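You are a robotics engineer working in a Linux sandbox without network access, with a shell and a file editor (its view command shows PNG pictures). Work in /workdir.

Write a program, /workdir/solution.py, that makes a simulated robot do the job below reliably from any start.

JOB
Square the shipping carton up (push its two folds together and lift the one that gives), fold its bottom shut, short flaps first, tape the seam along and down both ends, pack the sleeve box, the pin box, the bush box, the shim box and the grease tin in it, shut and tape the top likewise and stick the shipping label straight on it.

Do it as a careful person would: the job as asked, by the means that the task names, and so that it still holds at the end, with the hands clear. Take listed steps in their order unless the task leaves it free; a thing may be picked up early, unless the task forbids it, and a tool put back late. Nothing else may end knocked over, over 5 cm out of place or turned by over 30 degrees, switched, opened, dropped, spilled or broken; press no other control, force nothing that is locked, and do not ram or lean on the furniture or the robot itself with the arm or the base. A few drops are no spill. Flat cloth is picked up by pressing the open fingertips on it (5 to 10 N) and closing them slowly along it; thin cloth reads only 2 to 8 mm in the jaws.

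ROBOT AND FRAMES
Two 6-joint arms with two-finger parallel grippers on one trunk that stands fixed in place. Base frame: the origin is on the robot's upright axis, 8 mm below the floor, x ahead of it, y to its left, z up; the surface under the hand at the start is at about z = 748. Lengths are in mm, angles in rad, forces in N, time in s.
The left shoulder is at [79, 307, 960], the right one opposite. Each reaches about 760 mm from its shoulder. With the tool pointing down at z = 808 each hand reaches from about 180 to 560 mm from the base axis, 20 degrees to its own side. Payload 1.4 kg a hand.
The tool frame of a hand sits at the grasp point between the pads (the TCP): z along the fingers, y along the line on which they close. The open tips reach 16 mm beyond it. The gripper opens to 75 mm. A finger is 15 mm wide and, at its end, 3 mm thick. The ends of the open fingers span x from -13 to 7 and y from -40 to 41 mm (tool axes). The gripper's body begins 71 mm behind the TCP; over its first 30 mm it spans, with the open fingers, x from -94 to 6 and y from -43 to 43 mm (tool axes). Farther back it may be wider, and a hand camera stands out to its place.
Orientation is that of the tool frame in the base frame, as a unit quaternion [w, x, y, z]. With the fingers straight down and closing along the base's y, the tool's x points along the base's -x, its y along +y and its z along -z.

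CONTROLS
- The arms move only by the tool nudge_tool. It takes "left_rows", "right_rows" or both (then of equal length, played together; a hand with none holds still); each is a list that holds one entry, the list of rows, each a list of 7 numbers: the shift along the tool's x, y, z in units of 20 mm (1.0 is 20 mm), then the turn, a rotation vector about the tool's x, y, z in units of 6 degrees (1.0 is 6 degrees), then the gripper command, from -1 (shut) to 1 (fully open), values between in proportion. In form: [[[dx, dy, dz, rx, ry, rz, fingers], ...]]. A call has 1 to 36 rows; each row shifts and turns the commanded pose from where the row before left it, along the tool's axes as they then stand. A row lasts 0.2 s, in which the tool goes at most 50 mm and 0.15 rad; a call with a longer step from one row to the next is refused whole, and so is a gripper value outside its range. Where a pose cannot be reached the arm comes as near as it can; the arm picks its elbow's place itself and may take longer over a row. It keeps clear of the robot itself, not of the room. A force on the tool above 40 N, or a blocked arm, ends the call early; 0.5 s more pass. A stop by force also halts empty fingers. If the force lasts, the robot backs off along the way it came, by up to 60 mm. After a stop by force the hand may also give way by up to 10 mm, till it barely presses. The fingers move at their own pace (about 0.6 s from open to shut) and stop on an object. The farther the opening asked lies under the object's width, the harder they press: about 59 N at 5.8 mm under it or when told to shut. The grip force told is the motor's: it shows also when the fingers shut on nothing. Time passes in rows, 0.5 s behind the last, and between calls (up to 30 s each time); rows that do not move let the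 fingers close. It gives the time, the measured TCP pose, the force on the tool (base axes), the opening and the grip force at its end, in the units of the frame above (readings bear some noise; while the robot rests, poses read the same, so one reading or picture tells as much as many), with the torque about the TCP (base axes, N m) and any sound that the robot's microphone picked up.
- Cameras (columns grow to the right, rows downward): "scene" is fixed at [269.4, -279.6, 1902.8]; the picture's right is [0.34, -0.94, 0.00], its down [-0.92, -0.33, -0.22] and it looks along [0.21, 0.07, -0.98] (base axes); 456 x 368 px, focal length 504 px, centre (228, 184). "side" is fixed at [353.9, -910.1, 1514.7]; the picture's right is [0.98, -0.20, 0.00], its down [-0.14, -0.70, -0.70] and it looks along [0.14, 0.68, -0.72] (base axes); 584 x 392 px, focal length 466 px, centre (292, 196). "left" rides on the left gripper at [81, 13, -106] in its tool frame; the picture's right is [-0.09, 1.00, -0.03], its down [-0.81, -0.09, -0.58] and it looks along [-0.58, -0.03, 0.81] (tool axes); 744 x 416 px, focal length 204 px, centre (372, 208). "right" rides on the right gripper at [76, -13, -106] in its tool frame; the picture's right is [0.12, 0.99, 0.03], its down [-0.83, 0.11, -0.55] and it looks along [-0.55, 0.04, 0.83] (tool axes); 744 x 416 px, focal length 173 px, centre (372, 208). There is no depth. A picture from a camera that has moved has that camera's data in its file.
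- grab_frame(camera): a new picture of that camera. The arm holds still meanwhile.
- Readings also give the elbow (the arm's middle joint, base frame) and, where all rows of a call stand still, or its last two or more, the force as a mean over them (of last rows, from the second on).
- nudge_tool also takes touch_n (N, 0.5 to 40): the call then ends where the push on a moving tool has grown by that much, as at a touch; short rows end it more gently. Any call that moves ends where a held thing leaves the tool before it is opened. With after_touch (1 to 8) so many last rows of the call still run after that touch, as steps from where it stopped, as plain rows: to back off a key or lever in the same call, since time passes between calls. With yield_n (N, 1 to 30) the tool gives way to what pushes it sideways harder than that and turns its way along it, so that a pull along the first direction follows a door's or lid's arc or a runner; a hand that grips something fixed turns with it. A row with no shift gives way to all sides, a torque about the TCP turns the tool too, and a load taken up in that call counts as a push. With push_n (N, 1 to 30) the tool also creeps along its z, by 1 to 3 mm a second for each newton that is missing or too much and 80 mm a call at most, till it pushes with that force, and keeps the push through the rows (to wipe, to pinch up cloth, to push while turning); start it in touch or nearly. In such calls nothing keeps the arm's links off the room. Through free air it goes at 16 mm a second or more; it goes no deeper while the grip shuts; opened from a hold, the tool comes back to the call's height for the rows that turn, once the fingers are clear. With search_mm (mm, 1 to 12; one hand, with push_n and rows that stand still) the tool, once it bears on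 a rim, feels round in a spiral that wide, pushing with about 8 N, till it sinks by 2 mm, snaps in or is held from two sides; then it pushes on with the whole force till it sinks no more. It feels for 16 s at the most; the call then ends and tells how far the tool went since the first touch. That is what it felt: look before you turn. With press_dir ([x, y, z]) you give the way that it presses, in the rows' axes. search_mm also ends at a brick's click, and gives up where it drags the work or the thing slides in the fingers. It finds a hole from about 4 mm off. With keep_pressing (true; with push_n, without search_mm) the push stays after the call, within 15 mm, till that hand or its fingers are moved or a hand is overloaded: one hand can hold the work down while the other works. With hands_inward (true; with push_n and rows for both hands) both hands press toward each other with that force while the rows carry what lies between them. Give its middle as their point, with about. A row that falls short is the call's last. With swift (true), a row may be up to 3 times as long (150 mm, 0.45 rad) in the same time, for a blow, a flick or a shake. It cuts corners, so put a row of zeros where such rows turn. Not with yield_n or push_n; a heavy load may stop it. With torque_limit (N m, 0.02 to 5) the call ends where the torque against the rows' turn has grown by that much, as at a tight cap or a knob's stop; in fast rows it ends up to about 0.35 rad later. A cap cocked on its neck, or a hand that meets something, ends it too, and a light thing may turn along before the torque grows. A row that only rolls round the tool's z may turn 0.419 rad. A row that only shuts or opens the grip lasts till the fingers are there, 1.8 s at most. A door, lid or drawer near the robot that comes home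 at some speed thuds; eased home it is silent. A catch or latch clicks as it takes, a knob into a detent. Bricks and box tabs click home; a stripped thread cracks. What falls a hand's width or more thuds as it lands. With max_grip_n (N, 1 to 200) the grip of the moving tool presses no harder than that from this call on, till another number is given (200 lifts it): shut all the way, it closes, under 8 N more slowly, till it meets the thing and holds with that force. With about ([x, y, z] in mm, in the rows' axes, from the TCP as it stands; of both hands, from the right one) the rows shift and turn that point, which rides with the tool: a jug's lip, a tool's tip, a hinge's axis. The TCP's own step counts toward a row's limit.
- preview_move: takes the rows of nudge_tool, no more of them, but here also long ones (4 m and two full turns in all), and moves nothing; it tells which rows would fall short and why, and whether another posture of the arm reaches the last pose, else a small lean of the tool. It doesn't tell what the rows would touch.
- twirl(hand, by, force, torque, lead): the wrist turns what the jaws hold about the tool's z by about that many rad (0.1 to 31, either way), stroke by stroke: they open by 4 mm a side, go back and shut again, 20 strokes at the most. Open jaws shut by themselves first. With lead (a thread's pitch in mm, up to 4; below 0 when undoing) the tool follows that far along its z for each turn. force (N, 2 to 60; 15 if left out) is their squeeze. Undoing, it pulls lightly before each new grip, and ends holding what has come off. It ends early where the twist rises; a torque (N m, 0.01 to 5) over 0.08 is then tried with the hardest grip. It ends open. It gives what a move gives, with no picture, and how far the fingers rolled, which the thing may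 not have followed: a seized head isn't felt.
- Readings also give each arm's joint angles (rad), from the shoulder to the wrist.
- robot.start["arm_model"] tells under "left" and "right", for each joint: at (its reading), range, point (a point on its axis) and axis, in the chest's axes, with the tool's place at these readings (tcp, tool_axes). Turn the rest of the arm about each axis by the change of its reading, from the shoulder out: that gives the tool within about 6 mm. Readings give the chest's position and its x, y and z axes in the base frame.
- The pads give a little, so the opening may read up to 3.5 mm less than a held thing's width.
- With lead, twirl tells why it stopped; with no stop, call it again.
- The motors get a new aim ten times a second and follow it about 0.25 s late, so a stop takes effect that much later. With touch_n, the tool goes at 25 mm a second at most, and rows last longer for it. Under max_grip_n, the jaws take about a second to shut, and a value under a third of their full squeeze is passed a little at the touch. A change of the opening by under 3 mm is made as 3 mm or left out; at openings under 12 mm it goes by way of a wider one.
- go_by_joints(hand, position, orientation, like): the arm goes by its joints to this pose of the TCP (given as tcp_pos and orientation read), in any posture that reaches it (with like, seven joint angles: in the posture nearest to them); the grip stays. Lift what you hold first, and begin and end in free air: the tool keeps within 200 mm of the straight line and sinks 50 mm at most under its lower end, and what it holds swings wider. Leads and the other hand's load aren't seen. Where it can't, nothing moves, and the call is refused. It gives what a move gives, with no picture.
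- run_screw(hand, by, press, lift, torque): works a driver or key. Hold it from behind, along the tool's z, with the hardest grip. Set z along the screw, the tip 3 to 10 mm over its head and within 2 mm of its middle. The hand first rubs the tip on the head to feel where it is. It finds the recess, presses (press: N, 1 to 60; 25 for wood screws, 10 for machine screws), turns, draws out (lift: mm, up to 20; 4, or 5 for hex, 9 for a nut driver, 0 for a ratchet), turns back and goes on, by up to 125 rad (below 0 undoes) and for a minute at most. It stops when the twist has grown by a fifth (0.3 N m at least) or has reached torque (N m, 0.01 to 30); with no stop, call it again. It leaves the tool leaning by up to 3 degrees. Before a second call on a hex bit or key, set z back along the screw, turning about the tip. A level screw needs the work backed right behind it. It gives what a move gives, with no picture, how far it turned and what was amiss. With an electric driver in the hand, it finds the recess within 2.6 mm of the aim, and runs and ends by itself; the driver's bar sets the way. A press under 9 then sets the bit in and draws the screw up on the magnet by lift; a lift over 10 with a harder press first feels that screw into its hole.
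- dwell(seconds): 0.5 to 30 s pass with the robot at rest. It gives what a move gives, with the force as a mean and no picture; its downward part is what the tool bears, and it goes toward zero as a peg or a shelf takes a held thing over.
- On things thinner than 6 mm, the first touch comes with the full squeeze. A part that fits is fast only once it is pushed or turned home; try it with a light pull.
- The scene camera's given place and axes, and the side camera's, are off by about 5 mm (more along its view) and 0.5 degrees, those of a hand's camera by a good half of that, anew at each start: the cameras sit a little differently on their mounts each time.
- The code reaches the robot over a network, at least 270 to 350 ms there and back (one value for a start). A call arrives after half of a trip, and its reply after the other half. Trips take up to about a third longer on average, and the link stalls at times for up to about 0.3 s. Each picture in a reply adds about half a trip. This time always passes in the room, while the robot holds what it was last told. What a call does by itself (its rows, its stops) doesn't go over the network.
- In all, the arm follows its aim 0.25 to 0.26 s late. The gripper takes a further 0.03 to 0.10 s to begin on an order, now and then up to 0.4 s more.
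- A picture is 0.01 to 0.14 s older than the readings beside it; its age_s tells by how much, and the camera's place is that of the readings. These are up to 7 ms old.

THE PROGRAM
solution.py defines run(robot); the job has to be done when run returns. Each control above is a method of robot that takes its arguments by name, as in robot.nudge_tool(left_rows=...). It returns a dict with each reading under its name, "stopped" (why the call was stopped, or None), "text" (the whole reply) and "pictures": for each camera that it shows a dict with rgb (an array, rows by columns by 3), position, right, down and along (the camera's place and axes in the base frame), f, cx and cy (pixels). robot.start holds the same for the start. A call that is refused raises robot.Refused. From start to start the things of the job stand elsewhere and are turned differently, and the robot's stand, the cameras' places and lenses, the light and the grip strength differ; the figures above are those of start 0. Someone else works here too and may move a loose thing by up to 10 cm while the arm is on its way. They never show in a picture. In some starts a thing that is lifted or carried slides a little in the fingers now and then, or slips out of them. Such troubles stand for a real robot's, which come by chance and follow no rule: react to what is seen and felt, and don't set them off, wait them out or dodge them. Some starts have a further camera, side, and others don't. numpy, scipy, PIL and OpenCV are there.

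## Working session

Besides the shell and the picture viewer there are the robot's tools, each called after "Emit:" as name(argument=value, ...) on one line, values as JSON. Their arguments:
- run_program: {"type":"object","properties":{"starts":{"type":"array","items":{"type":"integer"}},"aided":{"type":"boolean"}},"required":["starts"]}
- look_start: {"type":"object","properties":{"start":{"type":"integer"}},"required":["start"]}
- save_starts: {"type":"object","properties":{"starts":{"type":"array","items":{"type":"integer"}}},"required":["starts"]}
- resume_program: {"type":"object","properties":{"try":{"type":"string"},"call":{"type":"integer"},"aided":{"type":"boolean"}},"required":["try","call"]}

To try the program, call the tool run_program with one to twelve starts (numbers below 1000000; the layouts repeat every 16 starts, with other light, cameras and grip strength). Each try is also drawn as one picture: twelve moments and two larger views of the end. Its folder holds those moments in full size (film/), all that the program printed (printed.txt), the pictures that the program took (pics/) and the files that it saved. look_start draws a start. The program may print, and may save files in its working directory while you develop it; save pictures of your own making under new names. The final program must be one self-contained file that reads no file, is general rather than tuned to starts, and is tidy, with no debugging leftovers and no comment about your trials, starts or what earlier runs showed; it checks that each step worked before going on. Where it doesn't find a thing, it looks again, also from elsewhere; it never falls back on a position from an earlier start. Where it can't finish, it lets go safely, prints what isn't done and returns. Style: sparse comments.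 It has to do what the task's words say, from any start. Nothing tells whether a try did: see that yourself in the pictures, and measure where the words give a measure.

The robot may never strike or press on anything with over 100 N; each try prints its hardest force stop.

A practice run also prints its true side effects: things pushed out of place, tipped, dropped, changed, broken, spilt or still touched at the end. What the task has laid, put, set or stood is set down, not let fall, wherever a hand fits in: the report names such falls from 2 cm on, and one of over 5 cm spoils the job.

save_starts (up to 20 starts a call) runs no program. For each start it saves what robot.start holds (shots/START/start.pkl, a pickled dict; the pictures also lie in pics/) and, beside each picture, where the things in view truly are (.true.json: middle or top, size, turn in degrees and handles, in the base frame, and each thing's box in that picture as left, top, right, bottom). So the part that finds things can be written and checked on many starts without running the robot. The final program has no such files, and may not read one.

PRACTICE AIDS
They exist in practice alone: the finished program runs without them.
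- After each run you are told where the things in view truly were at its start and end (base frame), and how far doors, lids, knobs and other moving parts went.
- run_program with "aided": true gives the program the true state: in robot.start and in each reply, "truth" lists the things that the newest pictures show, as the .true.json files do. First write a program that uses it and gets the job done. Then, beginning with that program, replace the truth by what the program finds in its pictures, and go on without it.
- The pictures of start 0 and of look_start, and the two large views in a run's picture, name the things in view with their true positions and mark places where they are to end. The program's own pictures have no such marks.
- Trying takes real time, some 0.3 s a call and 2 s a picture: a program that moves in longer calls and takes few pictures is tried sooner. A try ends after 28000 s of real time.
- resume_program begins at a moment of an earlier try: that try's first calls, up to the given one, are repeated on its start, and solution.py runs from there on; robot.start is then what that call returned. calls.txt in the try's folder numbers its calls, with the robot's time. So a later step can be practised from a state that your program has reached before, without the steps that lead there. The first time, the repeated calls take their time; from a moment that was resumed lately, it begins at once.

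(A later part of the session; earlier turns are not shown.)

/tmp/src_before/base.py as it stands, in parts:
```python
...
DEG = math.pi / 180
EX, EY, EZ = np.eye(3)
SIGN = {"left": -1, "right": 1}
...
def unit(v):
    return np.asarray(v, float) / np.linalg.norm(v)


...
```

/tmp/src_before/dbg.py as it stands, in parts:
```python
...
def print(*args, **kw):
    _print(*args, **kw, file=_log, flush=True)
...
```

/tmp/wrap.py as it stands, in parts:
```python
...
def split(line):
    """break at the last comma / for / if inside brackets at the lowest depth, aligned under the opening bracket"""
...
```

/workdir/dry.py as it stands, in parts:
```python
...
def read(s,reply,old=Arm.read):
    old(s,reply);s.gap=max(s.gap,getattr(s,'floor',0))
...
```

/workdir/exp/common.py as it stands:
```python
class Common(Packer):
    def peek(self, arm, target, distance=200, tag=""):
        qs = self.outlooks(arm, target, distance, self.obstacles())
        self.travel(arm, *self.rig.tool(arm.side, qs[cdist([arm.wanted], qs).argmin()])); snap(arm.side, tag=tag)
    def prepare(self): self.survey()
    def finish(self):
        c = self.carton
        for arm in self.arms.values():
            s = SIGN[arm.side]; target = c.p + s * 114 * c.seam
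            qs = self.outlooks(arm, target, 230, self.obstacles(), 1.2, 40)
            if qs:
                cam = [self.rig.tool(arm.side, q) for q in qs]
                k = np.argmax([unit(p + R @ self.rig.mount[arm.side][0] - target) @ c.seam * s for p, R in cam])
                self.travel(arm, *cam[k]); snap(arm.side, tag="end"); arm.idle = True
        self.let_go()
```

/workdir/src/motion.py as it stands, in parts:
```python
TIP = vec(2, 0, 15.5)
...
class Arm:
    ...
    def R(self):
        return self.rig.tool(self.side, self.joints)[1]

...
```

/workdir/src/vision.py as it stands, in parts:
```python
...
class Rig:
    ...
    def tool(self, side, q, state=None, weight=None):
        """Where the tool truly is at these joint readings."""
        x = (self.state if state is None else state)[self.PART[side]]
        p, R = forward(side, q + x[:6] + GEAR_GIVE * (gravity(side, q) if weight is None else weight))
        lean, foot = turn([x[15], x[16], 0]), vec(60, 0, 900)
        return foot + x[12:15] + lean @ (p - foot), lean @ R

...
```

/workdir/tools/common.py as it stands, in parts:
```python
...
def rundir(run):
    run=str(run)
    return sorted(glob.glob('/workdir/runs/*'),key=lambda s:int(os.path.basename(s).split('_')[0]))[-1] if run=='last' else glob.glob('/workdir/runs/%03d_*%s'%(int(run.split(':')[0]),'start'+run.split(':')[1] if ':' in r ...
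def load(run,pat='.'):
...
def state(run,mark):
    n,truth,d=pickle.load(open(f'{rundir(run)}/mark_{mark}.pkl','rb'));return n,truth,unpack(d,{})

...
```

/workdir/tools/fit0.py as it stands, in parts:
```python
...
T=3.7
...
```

```bash
cd /workdir && cat src/things.py
```

```text
CARD, LENGTH, WIDTH, FLAP, INSET = 3.7, 220.0, 150.0, 76.4, 3.0
HALF_HEIGHT = (48.1, 44.1, 48.1, 44.1)
CARTON_RIM = BROWN, ROOM


def panels(opening, flaps=np.zeros((2, 4))):
    """Walls and flaps, seen from the front wall's outer middle: x along it, y to the top, z to the back wall."""
    side = WIDTH * vec(math.cos(opening), 0, math.sin(opening))
    a, b = vec(-LENGTH / 2, 0, CARD), vec(LENGTH / 2, 0, CARD)
    creases = [a, b, b + side, a + side, a]
    bodies = []
    for k, half in enumerate(HALF_HEIGHT):
        run = creases[k + 1] - creases[k]
        along = unit(run)
        out = vec(along[2], 0, -along[0])
        bodies.append(block(creases[k] - half * EY, run, 2 * half * EY, CARD * out))
        for end, angles in zip((-EY, EY), flaps):
            c, s = math.cos(angles[k]), math.sin(angles[k])
            face = s * end + c * out
            bodies.append(block(creases[k] + INSET * along + half * end + CARD / 2 * (out - face),
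                                run - 2 * INSET * along, FLAP * (c * end - s * out), CARD * face))
    return np.array(bodies)


def flat_carton(x):
    return vec(x[0], x[1], 0) + panels(2 * DEG) @ turn(x[2] * EZ).T


def on_flap(hinge, angle, radius, off):
    (_, middle, out), c, s = hinge, math.cos(angle * DEG), math.sin(angle * DEG)
    return middle + radius * (c * EZ - s * out) + (CARD / 2 + off) * (s * EZ + c * out)


class Carton:
    """Its middle and axes (as in panels), its opening and its flaps: bottom, top by front, right, back, left."""

    def __init__(self, p, R, opening=2):
        self.p, self.R, self.opening, self.flaps = p, R, opening * DEG, np.zeros((2, 4))

    def bodies(self, opening=None, flaps=None):
        own = panels(self.opening if opening is None else opening, self.flaps if flaps is None else flaps)
        return self.p + (own - own[::3].mean((0, 1))) @ self.R.T

    def solid(self):
        bodies = self.bodies()
        return np.insert(np.linspace(bodies[:, :4:2], bodies[:, 4::2], 7).reshape(-1, 3), 3, 4, axis=1)

    def origin(self):
        return self.bodies()[0].mean(0) - CARD / 2 * self.R[:, 2]

    @property
    def lying(self):
        return abs(self.R[2, 1]) < 0.5

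    @property
    def upper(self):
        return int(self.R[2, 1] > 0)

    @property
    def seam(self):
        """The long direction, to the right."""
        return self.R[:, 0] * np.sign(-self.R[1, 0])

    @property
    def ahead(self):
        return cross(EZ, self.seam)

    def placed(self, x, y, heading, table, tip=0):
        """The same carton, tipped away (degrees) and set down elsewhere."""
        other = copy.copy(self)
        other.R = turn(self.turn_to(heading) * EZ) @ turn(-tip * DEG * self.seam) @ self.R
        other.p = vec(x, y, table + self.p[2] - other.bodies()[..., 2].min())
        return other

    def opened(self, degrees):
        other = copy.copy(self)
        other.opening = degrees * DEG
        other.p = self.p + self.origin() - other.origin()
        return other

    def turn_to(self, heading):
        return wrap(heading * DEG - math.atan2(self.ahead[1], self.ahead[0]))

    def hinge(self, toward):
        """The number of the upper flap that faces this way, its crease's point nearest the middle, and its normal."""
        walls = self.bodies()[::3]
        k = int(np.argmax((walls[:, 1] - walls[:, 0]) @ toward))
        out = unit(walls[k, 1] - walls[k, 0])
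        return k, self.p + (walls[k].mean(0) - self.p) @ out * out + HALF_HEIGHT[k] * EZ, out

    def cover(self, views, places, yaw=0.0):
        """From 1 where the views show card wherever the carton would be, with its middle at these places, to -1."""
        points = 0.92 * (self.solid()[:, :3] - self.p) @ turn(yaw * EZ).T
        found = evidence(views, places[..., None, :] + points, *CARTON_RIM, 2)
        return found.sum(-1) / (np.abs(found).sum(-1) + 10)

    def seek(self, views, reach=160):
        grid, yaws = level_grid(self.p, reach, 10), np.arange(-36, 37, 6) * DEG
        scores = np.array([self.cover(views, grid, yaw) for yaw in yaws])
        best = np.unravel_index(scores.argmax(), scores.shape)
        self.p, self.R = grid[best[1:]], turn(yaws[best[0]] * EZ) @ self.R

    def track(self, views, opening=0.05, flaps=0.0):
        def shape(x):
            bodies = (self.bodies(x[3], x[4:].reshape(2, 4)) - self.p) @ turn(x[2] * EZ).T
            return bodies + (x[0], x[1], -bodies[..., 2].min())

        guess = np.r_[self.p[:2], 0, self.opening, self.flaps.ravel()]
        spread = np.r_[15, 15, 0.15, opening, np.ravel(flaps + 0 * self.flaps)] + 1e-3
        x, seen = fit(views, shape, guess, spread, CARTON_RIM, (20, 14, 9, 6, 4, 2.5, 2.5))
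        self.p = shape(x)[::3].mean((0, 1)) + views[0].rig.table * EZ
        self.R, self.opening, self.flaps = turn(x[2] * EZ) @ self.R, x[3], x[4:].reshape(2, 4)
        return seen


def cuboid(x, y, z):
    low, high = np.transpose([x, y, z])
    return low + CORNERS * (high - low)


def cylinder(x, y, radius, z):
    angles = np.arange(20) * math.pi / 10
    return np.array([(x + radius * math.cos(a), y + radius * math.sin(a), end) for a in angles for end in z])


class Thing:
    """A rigid thing on the table. Its shape is what the arms keep off, its looks are what the cameras find."""

    grip, cell, ground, scale, guesses, astray, awkward_holds = 200, 5, TABLE | BROWN, 1.0, 1, False, None
    shaded = 0

    def bodies(self):
        return self.p + self.scale * np.array(self.shape) @ self.R.T

    def solid(self):
        return placed(self.balls, self.p, self.R)

    def moved(self, p, R):
        other = copy.copy(self)
        other.p, other.R = p, R
        return other

    def held(self, hold, opening, up=0):
        return self.p + self.R @ hold[0] + up * EZ, self.R @ hold[1], opening

    def field(self, views, points):
        return evidence(views, points, self.colour, self.ground, 2)

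    def seat(self, view, p, R, hold):
        """How the thing sits between the fingers of the tool at this pose."""
        def slid(x):
            axes = hold[1] @ turn(x[2] * EY)
            return hold[0] + axes @ (x[0], 0, x[1]), axes

        def shape(x):
            point, axes = slid(x)
            return [p - view.rig.table * EZ + (self.scale * body - point) @ axes @ R.T for body in self.looks]

        x, seen = fit([view], shape, (0, 0, 0), (6, 6, self.play),
                      (self.colour | self.shaded, self.ground | ROOM | PALE), (25, 18, 12, 7, 4, 3))
        note("  seat", x / (1, 1, DEG), round(seen, 2))
        return slid(x) if seen > 0.25 and (np.abs(x) > (3, 4, 2.5 * DEG)).any() else hold

    def top(self):
        low, high = self.looks[0].min(0), self.looks[0].max(0)
        return self.p + self.scale / 2 * (low + high + level_grid(EZ, 0.7, 0.14) * (high - low)) @ self.R.T

    def seek(self, views, centre, reach, allowed, yaws):
        """Takes the likeliest place within reach of a point, and tells how well it matches."""
        table = views[0].rig.table
        grid = level_grid(vec(*centre[:2], table + self.level), reach, self.cell)
        score, x, y, yaw = match(self.field(views, grid), grid, [self.scale * body for body in self.looks],
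                                 yaws * DEG, allowed(grid))
        self.p, self.R = vec(x, y, table), turn(yaw * EZ)
        return score

    def track(self, views, growth=0.0):
        """Refines the place by the outline, and tells which share of that is seen."""
        def shape(x):
            return [vec(x[0], x[1], 0) + x[3] * body @ (turn(x[2] * EZ) @ self.R).T for body in self.looks]

        x, seen = fit(views, shape, (*self.p[:2], 0, self.scale), (8, 8, 0.13, growth + 1e-4),
                      (self.colour | self.shaded, self.ground), (14, 10, 7, 5, 3.5, 2.5))
        self.p, self.R = vec(x[0], x[1], views[0].rig.table), turn(x[2] * EZ) @ self.R
        self.scale = np.clip(x[3], 0.91, 1.09)
        return seen - 2 * abs(x[3] - self.scale)


class Bench(Thing):
    """The table, with the wall to its left."""

    name, colour, ground, level, cell, yaws = "table", TABLE, ROOM | DARK | PALE, 0, 15, range(-20, 21, 2)
    looks = [cuboid((-350, 350), (-700, 700), (-25, 0))]
    shape = looks + [cuboid((-1000, 350), (900, 1000), (0, 900))]

    def inland(self, points):
        return ((350, 700) - np.abs((points - self.p) @ self.R)[..., :2]).min(-1)


class Leaflet(Thing):
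    name, colour, ground, level, cell, yaws = "leaflet", PALE, ROOM, 8, 10, range(-130, -49, 4)
    looks = [block(vec(-213, 0, 0), 426 * EX, vec(0, 152, 264), vec(0, 2.6, -1.5))]
    shape = looks + [cuboid((-213, 213), (25, 400), (0, 40))]


class Label(Thing):
    """The label on its feeder; it stands out toward -y."""

    name, colour, ground, level, cell, yaws = "label", PALE, ROOM | BROWN | DARK, 75, 4, range(-150, -29, 6)
    looks = [cuboid((-38, 38), (-57, 57), (75, 75.5))]
    shape = [cuboid((-60, 60), (-33, 85), (0, 75)), cuboid((-38, 38), (-57, -30), (73, 77))]

    def field(self, views, points):
        return (super().field(views, points) + evidence(views, points - 65 * EZ, DARK, TABLE | BROWN | PALE, 0.5)) / 2


ROLLER, HANDLE = vec(141.5, -50.5, 29), vec(-50, -17.5, 24)


class Gun(Thing):
    name, colour, level, yaws, guesses, weight = "tape gun", RED | ORANGE | YELLOW, 29, range(-180, 180, 6), 6, 4.1
    shaded, width, wide, play, holds = BROWN, 22, 60, 6 * DEG, ((20, -180, -32), (42, 180, 32))
    looks = [cuboid((-153, -27), (-28, -7), (10, 48)), cylinder(35, 7, 55, (4, 54)),
             block(vec(76, 43, 5), vec(66, -76, 0), vec(0.4, 0.3, 0), 48 * EZ)]
    shape = ([cuboid((-153, -18), (-29, -6), (0, 48)), cuboid((80, 154), (-62, -17), (0, 55))]
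             + [vec(35, 7, 0) + cuboid((-55, 55), (-23, 23), (0, 57)) @ turn(a * DEG * EZ).T for a in (0, 45, 90, 135)])
    balls = np.vstack([np.linspace((-140, -17, 29, 22), (-30, -17, 29, 22), 5),
                       [(*point, 18)
                        for point in cylinder(35, 7, 38, (19, 40)).reshape(10, 4, 3)[:, :2].reshape(-1, 3)],
                       [(x, y, z, 10) for x, y in ((141.5, -50.5), (122, -34), (100, -25)) for z in (12, 29, 46)]])

    def track(self, views, *doubts):
        seen = super().track(views, *doubts)
        handle = self.p + np.linspace((-145, -17.5, 29), (-60, -17.5, 29), 12) @ self.R.T
        return seen * (1 + evidence(views, handle, RED | ORANGE, YELLOW | self.ground).mean()) / 2

    @staticmethod
    def hold(tilt, heading, lean=0):
        return HANDLE, hand(EX, 20, lean, 180) if heading > 0 else hand(EX, tilt, lean)


class Item(Thing):
    grip, level, cell, play, holds = 15, 15, 3, DEG, ((-20, -180, -14), (48, 180, 14))
    awkward_holds = (-25, -180, -22), (58, 180, 22)

    def __init__(self, name, size, hue, weight):
        self.name, self.usual_size, self.hue, self.weight = name, vec(*size), hue, weight
        self.round = size[0] == size[1]
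        self.colour, (self.yaws, self.guesses) = hue | PALE, ([0], 1) if self.round else (range(0, 180, 9), 4)
        self.shape = [(CORNERS - (0.5, 0.5, 0)) * size]
        self.looks = [cylinder(0, 0, size[0] / 2, (0, size[2]))] if self.round else self.shape

    @property
    def size(self):
        return self.scale * self.usual_size

    @property
    def width(self):
        return self.size[1]

    @property
    def wide(self):
        return min(75, self.width + 22)

    @property
    def balls(self):
        radius = self.size[2] / 2
        grid = [np.linspace(-1, 1, 2 + int(length / 30)) * (length / 2 - 0.7 * radius) for length in self.size[:2]]
        return np.array([(x, y, radius, radius) for x in grid[0] for y in grid[1]])

    def field(self, views, points):
        body = evidence(views, points, self.colour, YELLOW | ORANGE | RED | BLUE | self.ground, 1.5)
        weight = np.maximum(body + 0.3, 0.01)
        tinted = cv2.blur(weight * evidence(views, points, self.hue, PALE), (15, 15)) / cv2.blur(weight, (15, 15))
        usual = 0.85 if self.round or self.hue == PALE else -0.15
        return np.minimum(body, 2.2 - 3 * np.abs(tinted - usual))

    def hold(self, tilt, heading, lean=0, offset=0):
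        ahead = level(heading if self.round else 180 * (heading > 0))
        R = hand(ahead, tilt, lean)
        point = (self.size[2] - 6 - abs(lean) / 5) * EZ + offset * (self.size[0] - self.size[1]) / 3.3 * ahead
        return point - R @ vec(-1, 0, 8), R


def goods():
    return [Item("shim box", (60, 44, 26), BLUE, 0.7), Item("grease tin", (50, 50, 30), RED | ORANGE, 0.7),
            Item("sleeve box", (86, 52, 28), YELLOW, 2.0), Item("pin box", (86, 44, 28), ORANGE | RED, 2.0),
            Item("bush box", (66, 52, 32), PALE, 2.0)]
```

```bash
cd /workdir && sed -n 515,536p runs/105_start210/calls.txt | cut -c1-260; ls runs/105_start210/pics | sed -n '1,400p' | tr '\n' ' ' | cut -c1-2500 | tail -c 900; cat src/motion.py
```

```text
515 1171.4 s nudge_tool
516 1175.3 s nudge_tool
517 1175.7 s grab_frame
518 1180.8 s nudge_tool
519 1185.5 s nudge_tool
520 1186.8 s nudge_tool
521 1188.2 s nudge_tool
522 1189.5 s nudge_tool
523 1190.7 s nudge_tool
524 1192.0 s nudge_tool
525 1193.4 s nudge_tool
526 1195.3 s nudge_tool
527 1197.2 s nudge_tool
528 1199.1 s nudge_tool
529 1201.0 s nudge_tool
530 1202.9 s nudge_tool
531 1204.7 s nudge_tool
532 1206.6 s nudge_tool
533 1208.4 s nudge_tool
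534 1213.4 s dwell
535 1217.0 s nudge_tool
536 1222.0 s nudge_tool
6_right.json 366_right.png 368_left.json 368_left.png 380_left.json 380_left.png 390_right.json 390_right.png 403_right.json 403_right.png 415_right.json 415_right.png 417_left.json 417_left.png 428_left.json 428_left.png 440_right.json 440_right.png 452_right.json 452_right.png 463_right.json 463_right.png 465_left.json 465_left.png 477_left.json 477_left.png 490_right.json 490_right.png 502_right.json 502_right.png 511_right.json 511_right.png 513_left.json 513_left.png 527_left.json 527_left.png 538_right.json 538_right.png 553_right.json 553_right.png 565_right.json 565_right.png 567_right.json 567_right.png 570_left.json 570_left.png 592_right.json 592_right.png 594_left.json 594_left.png 645_right.json 645_right.png 647_left.json 647_left.png 692_right.json 692_right.png 694_left.json 694_left.png 709_right.json 709_right.png 711_left.json 711_left.png 757_right.json 757_right.png
TIP = vec(2, 0, 15.5)
FINGER_EDGE = TIP, EY
NO_PUSH = np.zeros(3)
MOST_STRAIN = 0.37


class Arm:
    """One arm's wanted pose, and the command that gets the soft joints there against friction and load."""

    idle, edge, load = False, FINGER_EDGE, None

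    def __init__(self, side, rig, reply):
        self.side, self.rig = side, rig
        self.read(reply)
        self.opening = self.gap
        self.unload()
        self.relax()

    @property
    def aim(self):
        return self.rig.tool(self.side, self.wanted)

    @property
    def p(self):
        return self.rig.tool(self.side, self.joints)[0]

    @property
    def R(self):
        return self.rig.tool(self.side, self.joints)[1]

    @property
    def tip(self):
        return self.p + self.R @ self.edge[0]

    def read(self, reply):
        self.joints = np.delete(vec(*reply[self.side + "_joint angles"]), 2)
        self.gap = reply[self.side + "_finger_gap"]
        self.force = vec(*reply.get(self.side + "_mean force", reply[self.side + "_ft_force"]))

    def unload(self):
        self.load, self.burden, self.carried = None, (0.0, np.zeros(3)), np.zeros((0, 4))

    def relax(self):
        self.push = np.zeros(3)
        self.wanted = self.command = self.joints
        self.lead = np.zeros(6)

    def friction(self):
        load = np.abs(gravity(self.side, self.wanted))
        return (vec(5, 4, 4, 7, 7, 9) + vec(0, 1.9, 1.7, 5, 22, 0) * load) / 1000

    def step(self, p, R, opening, push):
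        q = self.rig.posture(self.side, p, R)
        band = np.maximum(self.friction(), np.abs(self.lead) - 0.3 * np.abs(q - self.wanted))
        self.lead = np.clip(self.lead + 5 * (q - self.wanted), -band, band)
        ahead = WRIST_DELAY * (q - self.wanted)
        self.wanted, self.opening, self.push, self.idle = q, opening, push, False
        strain = self.strain(q, R, push)
        strain /= max(1, np.abs(strain).max() / MOST_STRAIN)
        return np.r_[np.clip(q + ahead + self.lead + strain, *(LIMITS + (0.02, -0.02)).T), opening]

    def strain(self, q, R, push):
        weight, centre = self.burden
        wrench = np.r_[push + weight * EZ, cross(R @ centre, weight * EZ) + cross(R @ self.edge[0], push)]
        return wrench @ jacobian(self.side, q) / 1000 * (1 / STIFFNESS + GEAR_GIVE)

    def relief(self):
        """The share of the load's weight that the arm does not bear."""
        strain = self.strain(self.wanted, self.aim[1], NO_PUSH)
        return (self.joints - self.wanted) @ strain / (strain @ strain)

    def correct(self):
        miss = self.wanted - self.joints
        lead = np.where(miss * self.lead > 0, self.lead + miss, 0.7 * np.sign(miss) * self.friction())
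        lead = np.sign(miss) * np.clip(np.abs(lead), 0.7 * self.friction(), 3 * self.friction() + 0.01)
        self.lead = np.where(np.abs(miss) > vec(2, 2, 2, 4, 4, 10) / 1000, lead, self.lead)

    def row(self, order):
        (p, R), (p2, R2) = forward(self.side, self.command), forward(self.side, order)
        return [*(R.T @ (p2 - p) / 20).tolist(), *(turn_of(R.T @ R2) / (6 * DEG)).tolist(),
                float(np.clip(order[6] / 37.5 - 1, -1, 1))]


class Body:
    def __init__(self, robot):
        self.robot, self.last, self.heard = robot, robot.start, []
        self.rig = Rig(robot.start)
        self.arms = {side: Arm(side, self.rig, robot.start) for side in SIGN}
        self.left, self.right = self.arms["left"], self.arms["right"]

    def play(self, tracks, **options):
        """Plays equally long lists of (position, rotation, opening, push); gives the reason of a stop."""
        arms = [self.arms[side] for side in tracks]
        rows = []
        for steps in zip(*tracks.values()):
            orders = [arm.step(*step) for arm, step in zip(arms, steps)]
            whole = np.array([arm.row(order) for arm, order in zip(arms, orders)])
            size = np.linalg.norm(whole[:, :6].reshape(-1, 2, 3), axis=2) / (2.35, 1.35)
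            for remaining in range(1 + int(size.max()), 0, -1):
                rows.append([])
                for arm, order in zip(arms, orders):
                    part = np.r_[arm.command + (order[:6] - arm.command) / remaining, order[6]]
                    rows[-1].append(arm.row(part))
                    arm.command = part[:6]
        for first in range(0, len(rows), 36):
            batch = zip(*rows[first:first + 36])
            self.last = self.robot.nudge_tool(**{side + "_rows": [list(own)] for side, own in zip(tracks, batch)},
                                              **options)
            self.heard += re.findall(r"\b(?:rip|snap)\b", self.last["text"])
            for arm in self.arms.values():
                arm.read(self.last)
            stop = self.last["stopped"] or "out of reach" * ("out of reach" in self.last["text"])
            if stop:
                self.anchor()
            for arm in self.arms.values():
                if arm.load and arm.gap < arm.load.width - 9:
                    raise Missed(f"the {arm.load.name} has slipped out of the fingers")
            if stop:
                return stop

    def anchor(self):
        """Makes the commands known again after a call that was cut short."""
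        for arm in self.arms.values():
            arm.relax()
            p, R = forward(arm.side, arm.command)
            quaternion = np.roll(Rotation.from_matrix(R).as_quat(), 1)
            with contextlib.suppress(self.robot.Refused):
                arm.read(self.robot.go_by_joints(hand=arm.side, position=p.tolist(), orientation=quaternion.tolist(),
                                                 like=np.insert(arm.command, 2, 0).tolist()))

    def move(self, speed=150, spin=0.6, rest=0, **request):
        """Goes straight through the waypoints given as left= and right=; see at()."""
        paths = {side: request.pop(side) for side in SIGN if side in request}
        paths = {side: [path] if isinstance(path, tuple) else path for side, path in paths.items()}
        tracks = {side: [] for side in paths}
        here = {side: (*self.arms[side].aim, self.arms[side].opening, self.arms[side].push) for side in paths}
        for k in range(max(map(len, paths.values()))):
            goal = {side: [old if new is None else new
                           for old, new in zip(here[side], at(*path[min(k, len(path) - 1)]))]
                    for side, path in paths.items()}
            twist = {side: turn_of(here[side][1].T @ goal[side][1]) for side in paths}
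            seconds = max(max(np.linalg.norm(goal[s][0] - here[s][0]) / speed, np.linalg.norm(twist[s]) / spin,
                              np.linalg.norm(goal[s][3] - here[s][3]) / 20) for s in paths)
            count = max(1, math.ceil(seconds / 0.2 - 1e-6))
            for side in paths:
                (p, R, _, push), (p2, _, opening, push2) = here[side], goal[side]
                tracks[side] += [(p + t * (p2 - p), R @ turn(t * twist[side]), opening, push + t * (push2 - push))
                                 for t in np.arange(1, count + 1) / count]
            here = goal
        return self.play({side: track + track[-1:] * rest for side, track in tracks.items()}, **request)

    def go(self, arm, *path, **options):
        return self.move(**{arm.side: list(path)}, **options)

    def both(self, path, **options):
        return self.move(**{side: [poses[side] for poses in path] for side in SIGN}, **options)

    def grip(self, arm, opening, **options):
        return self.go(arm, at(opening=opening), **options)

    def release(self, arm, opening):
        """Opens the fingers once the arm is slack, so that it does not spring."""
        for _ in range(2):
            if np.linalg.norm(arm.p - arm.aim[0]) > 7:
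                self.go(arm, at(arm.p, arm.R), speed=60, rest=1)
        self.grip(arm, opening, max_grip_n=200)

    def settle(self, *arms, within=1.5, tries=4):
        for _ in range(tries):
            arms = [arm for arm in arms if np.linalg.norm(arm.p - arm.aim[0]) > within]
            if not arms:
                break
            for arm in arms:
                arm.correct()
            self.move(rest=1, **{arm.side: at() for arm in arms})

    def swing(self, **paths):
        """Goes through free air by these waypoints, with evenly turning joints."""
        tracks = {}
        for side, path in paths.items():
            q, opening, track = self.arms[side].wanted, self.arms[side].opening, []
            for point in [path] if isinstance(path, tuple) else path:
                p, R, new, _ = at(*point)
                opening = opening if new is None else new
                change = self.rig.posture(side, p, R) - q
                twists = np.array([jacobian(side, q + t * change) @ change for t in (0, 0.5, 1)])
                count = 1 + int((np.linalg.norm(twists.reshape(3, 2, 3), axis=2) / (44, 0.13)).max())
                track += [(*self.rig.tool(side, q + t * change), opening, np.zeros(3))
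                          for t in np.arange(1, count + 1) / count]
                q = q + change
            tracks[side] = track
        count = max(map(len, tracks.values())) + 2
        return self.play({side: track + track[-1:] * (count - len(track)) for side, track in tracks.items()})


def at(p=None, R=None, opening=None, push=None):
    """A waypoint: pose, opening (mm) and the force (N) to exert there. What is left out stays as it is."""
    return p, R, opening, push


def hand(ahead, tilt=0.0, lean=0.0, roll=0.0):
    """The tool pointing down, rolled, leant to the left and then tilted toward the level direction ahead (degrees)."""
    slanted = frame(EZ, ahead) @ turn(-tilt * DEG * EY) @ turn(lean * DEG * EX)
    return slanted @ turn(math.pi * EY) @ turn(roll * DEG * EZ)


def tip_at(point, R, opening=0, tip=TIP):
    return point - R @ tip, R, opening


def shifted(pose, shift):
    return (pose[0] + shift, *pose[1:])


def level(heading):
    return vec(math.cos(heading * DEG), math.sin(heading * DEG), 0)
```

```bash
cd /workdir && cat tools/common.py | head -120; cat tools/tr.py; grep -n "shut2" -A14 runs/107_start210/log.txt | head -60
```

```text
exec(open('/workdir/src/base.py').read());exec(open('/workdir/src/motion.py').read());exec(open('/workdir/src/vision.py').read());exec(open('/workdir/src/plan.py').read())
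import glob,pickle,sys,json,time,os
np.set_printoptions(precision=1,suppress=True,linewidth=200)
exec('T=3.7\n'+'def frame_of'+open('/workdir/tools/fit0.py').read().split('def frame_of')[1].split('if __name__')[0])
note=print
class Bot: pass
def start(i):
    b=Bot();b.last=pickle.load(open(f'/workdir/shots/{i}/start.pkl','rb'));b.joints=lambda s:np.delete(vec(*b.last[s+'_joint angles']),2)
    b.truth=list({t['name']:t for f in glob.glob(f'/workdir/shots/{i}/pics/*.true.json') for t in json.load(open(f))['things']}.values())
    return b
def overlay(views,bodies,out='/workdir/v/m.png',cols=2,sc=1):
    ims=[]
    for v in views:
        o=cv2.resize(np.clip(v.rgb[:,:,::-1],0,255).astype(np.uint8),None,fx=sc,fy=sc)
        m=outline(v,bodies)
        for x in v.project(between(np.vstack(bodies),m)): cv2.circle(o,tuple(np.round((x+.5)*sc-.5).astype(int)),1,(255,0,0),-1)
        ims.append(o)
    h=max(i.shape[0] for i in ims);w=max(i.shape[1] for i in ims)
    ims=[np.pad(i,((0,h-i.shape[0]),(0,w-i.shape[1]),(0,0))) for i in ims]
    while len(ims)%cols: ims.append(np.zeros_like(ims[0]))
    cv2.imwrite(out,np.vstack([np.hstack(ims[i:i+cols]) for i in range(0,len(ims),cols)]))
import re
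for _f in ('things','sight','handle','job'):
    if os.path.exists(f'/workdir/src/{_f}.py'): exec(open(f'/workdir/src/{_f}.py').read())
def rundir(run):
    run=str(run)
    return sorted(glob.glob('/workdir/runs/*'),key=lambda s:int(os.path.basename(s).split('_')[0]))[-1] if run=='last' else glob.glob('/workdir/runs/%03d_*%s'%(int(run.split(':')[0]),'start'+run.split(':')[1] if ':' in run else ''))[0]
def load(run,pat='.'):
    out=[];gaps=[]
    if os.path.exists(rundir(run)+'/trace.pkl'):
        h=open(rundir(run)+'/trace.pkl','rb')
        while True:
            try: gaps.append(pickle.load(h)[:2])
            except EOFError: break
    for f in sorted(glob.glob(rundir(run)+'/d/*.pkl')):
        if not re.search(pat,os.path.basename(f)): continue
        r=pickle.load(open(f,'rb'));rig=object.__new__(Rig);vars(rig).update(r['rig']);rig.tints=dict(getattr(rig,'tints',dict.fromkeys(Rig.PART,(0.01-0.06j,0.2-0.34j,-0.24-0.23j))))
        cam=next(iter(r['pictures']));v=View(rig,cam,r['pictures'][cam],([0]+[a[cam][3] for n,a in gaps if n<=int(os.path.basename(f)[:4]) and cam in a])[-1]);v.truth={t['name']:t for t in r['truth']};v.rig=rig;v.file=os.path.basename(f)[:-4];out.append(v)
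    return out
def tile(ims,cols,out='/workdir/v/m.png',gamma=0.7):
    ims=[(255*(np.clip(i[:,:,::-1],0,255)/255)**gamma).astype(np.uint8) for i in ims]
    h=max(i.shape[0] for i in ims);w=max(i.shape[1] for i in ims)
    ims=[np.pad(i,((0,h-i.shape[0]),(0,w-i.shape[1]),(0,0))) for i in ims]
    while len(ims)%cols: ims.append(np.zeros_like(ims[0]))
    cv2.imwrite(out,np.vstack([np.hstack(ims[i:i+cols]) for i in range(0,len(ims),cols)]))
def ortho(v,o,R,x0,x1,y0,y1,sc,grid=20):
    X,Y=np.meshgrid(np.arange(x0,x1,1/sc),np.arange(y1,y0,-1/sc))
    im=v.sample(v.project(o+X[...,None]*R[:,0]+Y[...,None]*R[:,1])).astype(np.uint8)
    for x in range(-400,400,grid):
        for y in range(-400,400,grid): cv2.circle(im,(int((x-x0)*sc),int((y1-y)*sc)),2 if x%100==0 and y%100==0 else 1,(255,255,255) if x%100==0 or y==0 else (0,0,255),-1)
    return im
def unpack(o, memo):
    if isinstance(o, dict) and "__cls__" in o:
        if id(o) not in memo:
            memo[id(o)] = x = object.__new__(globals().get(o["__cls__"],Bot))
            vars(x).update({k: unpack(v, memo) for k, v in o.items() if k != "__cls__"})
        return memo[id(o)]
    if isinstance(o, dict): return {k: unpack(v, memo) for k, v in o.items()}
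    if isinstance(o, (list, tuple)): return type(o)(unpack(v, memo) for v in o)
    return o
def state(run,mark):
    n,truth,d=pickle.load(open(f'{rundir(run)}/mark_{mark}.pkl','rb'));return n,truth,unpack(d,{})

def paint(v):
    im=np.zeros(v.rgb.shape)
    for bit,c in ((ROOM,(0,70,70)),(DARK,(60,0,60)),(TABLE,(0,150,0)),(BROWN,(130,80,30)),(PALE,(255,255,255)),(YELLOW,(255,255,0)),(ORANGE,(255,130,0)),(RED,(255,0,0)),(BLUE,(0,0,255))): im[v.colours&bit>0]=c
    im[v.colours&(ORANGE|RED)==ORANGE|RED]=(255,0,255);im[v.colours&(ORANGE|YELLOW)==ORANGE|YELLOW]=(0,255,255)
    return im
def true_flat(T):
    t = T["shipping carton inside"];u = turn(t["yaw"] * DEG * EZ) @ EX
    return vec(*t["top"]) + 42 * np.cross(EZ, u) - 78.7 * EZ, t["yaw"]
def gauge(J,T):
    """errors of J's things against the truth, after a rigid fit"""
    names={'label':'shipping label','tape gun':'red tape gun'}
    P=[(t,T[names.get(t.name,t.name)]) for t in J.standing if t is not J.carton and names.get(t.name,t.name) in T]
    a=np.array([complex(*(t.p+97*t.R[:,1]*(t.name=='leaflet'))[:2]) for t,_ in P]+[complex(*J.carton.origin()[:2])]);b=np.array([complex(*u['centre'][:2]) for _,u in P]+[complex(*true_flat(T)[0][:2])])
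    w=np.abs(a-b)<40;r=((a-a[w].mean()).conj()*(b-b[w].mean()))[w].sum();r/=abs(r)
    e=(a-a[w].mean())*r+b[w].mean()-b
    return ' '.join(f"{t.name[:3]} {abs(x):.0f}/{0 if 'tin' in t.name else wrap(turn_of(t.R)[2]/DEG+np.angle(r,deg=True)-u['yaw'],360 if 'gun' in t.name else 180):.0f}"+(f"/{t.size[0]-u['size'][0]:.1f}" if hasattr(t,'size') else '') for (t,u),x in zip(P,e))+f' car {abs(e[-1]):.0f}'

def finalview(a,n,rig,gap=0):
    f=glob.glob(f'{rundir(a)}/pics/{n}_*.png')[0];pic=json.load(open(f[:-3]+'json'));pic['rgb']=cv2.imread(f)[:,:,::-1]
    return View(rig,f[:-4].split('_')[-1],pic,gap)
#!/usr/bin/env python3
"""tr.py RUN:START FROM TO [names...] : per call tool lag, push, gap and truths"""
exec(open('/workdir/tools/common.py').read())
r,st=sys.argv[1].split(':');d=f'/workdir/runs/{int(r):03d}_start{st}'
J=state(sys.argv[1],sorted(glob.glob(d+'/mark_*'),key=os.path.getmtime)[-1].split('mark_')[1][:-4])[2]
f=open(d+'/trace.pkl','rb');I=lambda v:str(np.round(v).astype(int).tolist()).replace(' ','')
while True:
    try: n,arms,tr=pickle.load(f)
    except EOFError: break
    if not int(sys.argv[2])<=n<=int(sys.argv[3]): continue
    o=[]
    for s,(q,w,push,gap) in arms.items():
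        if '-'+s[0] in sys.argv: continue
        p=J.rig.tool(s,q)[0];o.append(f"{s[0]}{I(p)} lag{I(p-J.rig.tool(s,w)[0])}"+(f" F{I(push)}" if push.any() else '')+f" g{gap:.1f}")
    for nm in sys.argv[4:]:
        t=[v for k,v in tr.items() if k.endswith(nm)]
        if t: t=t[0];o.append(f"{nm}:{I(t.get('centre',t.get('top')))} {t.get('now',t.get('yaw')):.0f}/{t.get('tilt','')}")
    print(n,*o)
204:== shut2 call 570 t 1307 
205-move the carton [75.   0.  27.  49.3 30.   0.   0. ] 0.6 0.60 0l ball[88, -14, -120]@[268, -18, 769] | 0.60 1l ball[88, -14, -120]@[290, 27, 769] | 0.60 2l ball[88, -14, -120]@[317, 64, 769]
206-w=90.1 in [454, -214, 744, -51] tilt 90 [-3.   1.9  1.3] [-8.7  4.5 -1.2]
207-watch [ 450.1 -212.4  790.1] [-1.9  2.6] -0.3 90.2 [51. 86. 50. 88.] [0.89, 0.86, 0.86] w=90.1 in [454, -215, 744, -51] tilt 90
208-take the tape gun [180.] 1.0 
209-  hover 0.76 [-2.4 -0.1  0. ]
210-  down [-5.9  2.2 -1.8]
211-  took -0.1 [ 1.5 -1.   5.7] [-4.6 -2.3 26.4] tilt 1
212-tape the seam [ 50.7  20.   41.5  50.   36.3 -42.1  64.  -37.1] 0.97 
213-  raised 30126 0.0 [-1.1  2.   4.5] [-4.2 -2.  27.4] tilt 0
214-  seat [-1.4  2.9  0. ] 0.61
215-  on [-118.5  -43.4   -1.9]  in [454, -215, 744, -51] tilt 90 ['heard: rip']
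216-  (-126, -10) [-118.   -14.4   -1.5]  in [454, -215, 744, -51] tilt 90 ['heard: rip']
217-  over [-73.6  20.8  -0.1]  in [454, -215, 744, -51] tilt 90 ['heard: rip']
218-  top [-73.9   9.   -3.7]  in [454, -215, 744, -51] tilt 90 ['heard: rip']
```

```bash
cd /workdir && cat > tools/shorts.py <<'E'
#!/usr/bin/env python3
"""shorts.py RUN:START... : tip lag (normal/radial) during short-flap folds"""
exec(open('/workdir/tools/common.py').read())
for a in sys.argv[1:]:
    if a[0]=='-': continue
    d=rundir(a)
    J=state(a,sorted(glob.glob(d+'/mark_*'),key=os.path.getmtime)[-1].split('mark_')[1][:-4])[2]
    marks={os.path.basename(m)[5:-4]:pickle.load(open(m,'rb'))[0] for m in glob.glob(d+'/mark_*')}
    f=open(d+'/trace.pkl','rb');T=[]
    while True:
        try: T.append(pickle.load(f))
        except EOFError: break
    for lo,hi,end in (('stand_up','shut','bottom'),('pack','shut2','top')):
        if lo not in marks or '-'+end[0] in sys.argv: continue
        rows={'left':[],'right':[]};began=False
        for n,arms,tr in T:
            if not marks[lo]<n<=marks.get(hi,1e9): continue
            pl,pr=arms['left'][2],arms['right'][2]
            ok=pl.any() and pr.any() and pl[2]<-0.3 and pr[2]<-0.3 and arms['left'][3]<5
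            if not ok:
                if began: break
                continue
            began=True
            for s,(q,w,push,gap) in arms.items():
                (p,R),(p0,R0)=J.rig.tool(s,q),J.rig.tool(s,w);lag=p+R@TIP-p0-R0@TIP
                if not rows[s]: rows[s+'h']=unit(push*(1,1,0))
                h=rows[s+'h'];nrm=unit(push);an=math.atan2(-nrm[2],nrm@h);rad=math.cos(an)*EZ+math.sin(an)*h
                rows[s].append(f"{an/DEG:.0f}:{-lag@nrm:.0f}/{lag@rad:.0f}/{np.linalg.norm(push):.1f}")
        for s in SIGN: print(a,end[0],s[0],' '.join(rows[s][:9]))
E
chmod +x tools/shorts.py; ls -d runs/10[2347]_*; OMP_NUM_THREADS=1 tools/shorts.py 107:210 107:213 $(ls -d runs/104_* runs/103_* | sed 's/runs\///;s/_start/:/') -b
```

```text
runs/102_start104
runs/102_start109
runs/102_start83
runs/102_start90
runs/102_start94
runs/102_start97
runs/104_start104
runs/104_start5001
runs/104_start5003
runs/104_start5007
runs/104_start5011
runs/104_start97
runs/107_start210
runs/107_start213
107:210 t l 14:-0/-2/3.8 26:6/-11/3.8 37:3/-15/4.3 52:-4/-15/4.6 74:-5/-16/4.2 98:-8/-5/3.7 102:-6/-2/3.0 102:-7/-2/3.0
107:210 t r 14:-2/-1/3.8 26:-1/-1/3.6 37:-2/-2/3.5 52:-1/-2/3.4 74:0/-3/3.2 98:-1/-4/3.3 102:-1/-4/3.2 102:-1/-4/3.2
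107:213 t l 14:-1/1/3.8 27:1/-4/3.7 43:-0/-6/3.8 62:-3/-6/3.8 85:-5/-6/3.5 102:-7/-4/3.1 102:-8/-3/3.1
107:213 t r 14:-3/-1/3.8 27:1/-3/3.6 43:-0/-3/3.7 62:-1/-2/3.7 85:-2/-2/3.6 102:-3/-3/3.4 102:-3/-3/3.4
104:104 t l 14:1/-4/3.8 25:2/-8/3.9 38:-0/-9/4.0 54:-5/-10/4.0 75:-4/-11/3.5 102:-9/-1/3.1 102:-9/-0/3.1
104:104 t r 14:-1/-4/3.8 25:4/-5/3.7 38:3/-5/4.0 54:-0/-6/4.3 75:-3/-7/4.2 102:-5/-10/3.9 102:-6/-10/3.9
104:5001 t l 14:-5/3/3.8 28:3/-7/3.4 41:2/-9/3.7 59:-2/-8/3.8 83:-3/-6/3.6 102:-6/-6/3.4 102:-6/-5/3.4
104:5001 t r 14:-2/-5/3.8 28:-2/-4/3.6 41:-2/-5/3.5 59:-3/-6/3.3 83:-5/-6/3.1 102:-4/-6/2.7 102:-4/-6/2.7
104:5003 t l 14:4/-2/3.8 23:3/-4/4.1 35:1/-6/4.4 53:-2/-7/4.4 76:-3/-9/4.2 100:-9/-7/4.0 102:-8/-6/3.2 102:-8/-6/3.2
104:5003 t r 14:-2/-5/3.8 23:0/-3/3.7 35:-1/-4/3.7 53:-2/-4/3.6 76:0/-5/3.4 100:-3/-5/3.5 102:-3/-6/3.2 102:-3/-6/3.2
104:5007 t l 14:1/-2/3.8 25:3/-9/3.8 39:2/-9/4.1 55:-3/-10/4.3 76:-6/-11/4.0 102:10/-14/3.4 102:10/-14/4.3 102:9/-14/5.3 102:10/-14/6.2
104:5007 t r 14:-2/-1/3.8 25:2/-3/3.6 39:-0/-2/3.7 55:0/-2/3.7 76:-1/-2/3.7 102:-3/-4/3.6 102:-3/-4/3.4 102:-3/-4/3.1 102:-3/-3/2.8
104:5011 t l 14:1/-3/3.8 25:4/-6/3.9 38:-0/-8/4.2 56:-3/-9/4.2 79:-5/-9/3.9 102:-6/-3/3.5 102:-8/-3/3.5
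104:5011 t r 14:-1/-3/3.8 25:0/-4/3.7 38:-1/-4/3.7 56:-1/-4/3.7 79:-0/-6/3.6 102:-3/-7/3.6 102:-4/-6/3.6
104:97 t l 14:-0/1/3.8 26:3/-7/3.8 39:-0/-7/4.1 58:-2/-7/4.0 81:-5/-8/3.9 102:-6/-2/3.5 102:-8/-3/3.5
104:97 t r 14:-2/-0/3.8 26:1/-3/3.6 39:-0/-4/3.7 58:-2/-5/3.7 81:-0/-6/3.6 102:-1/-7/3.6 102:-2/-7/3.6ls: cannot access 'runs/103_*': No such file or directory
```

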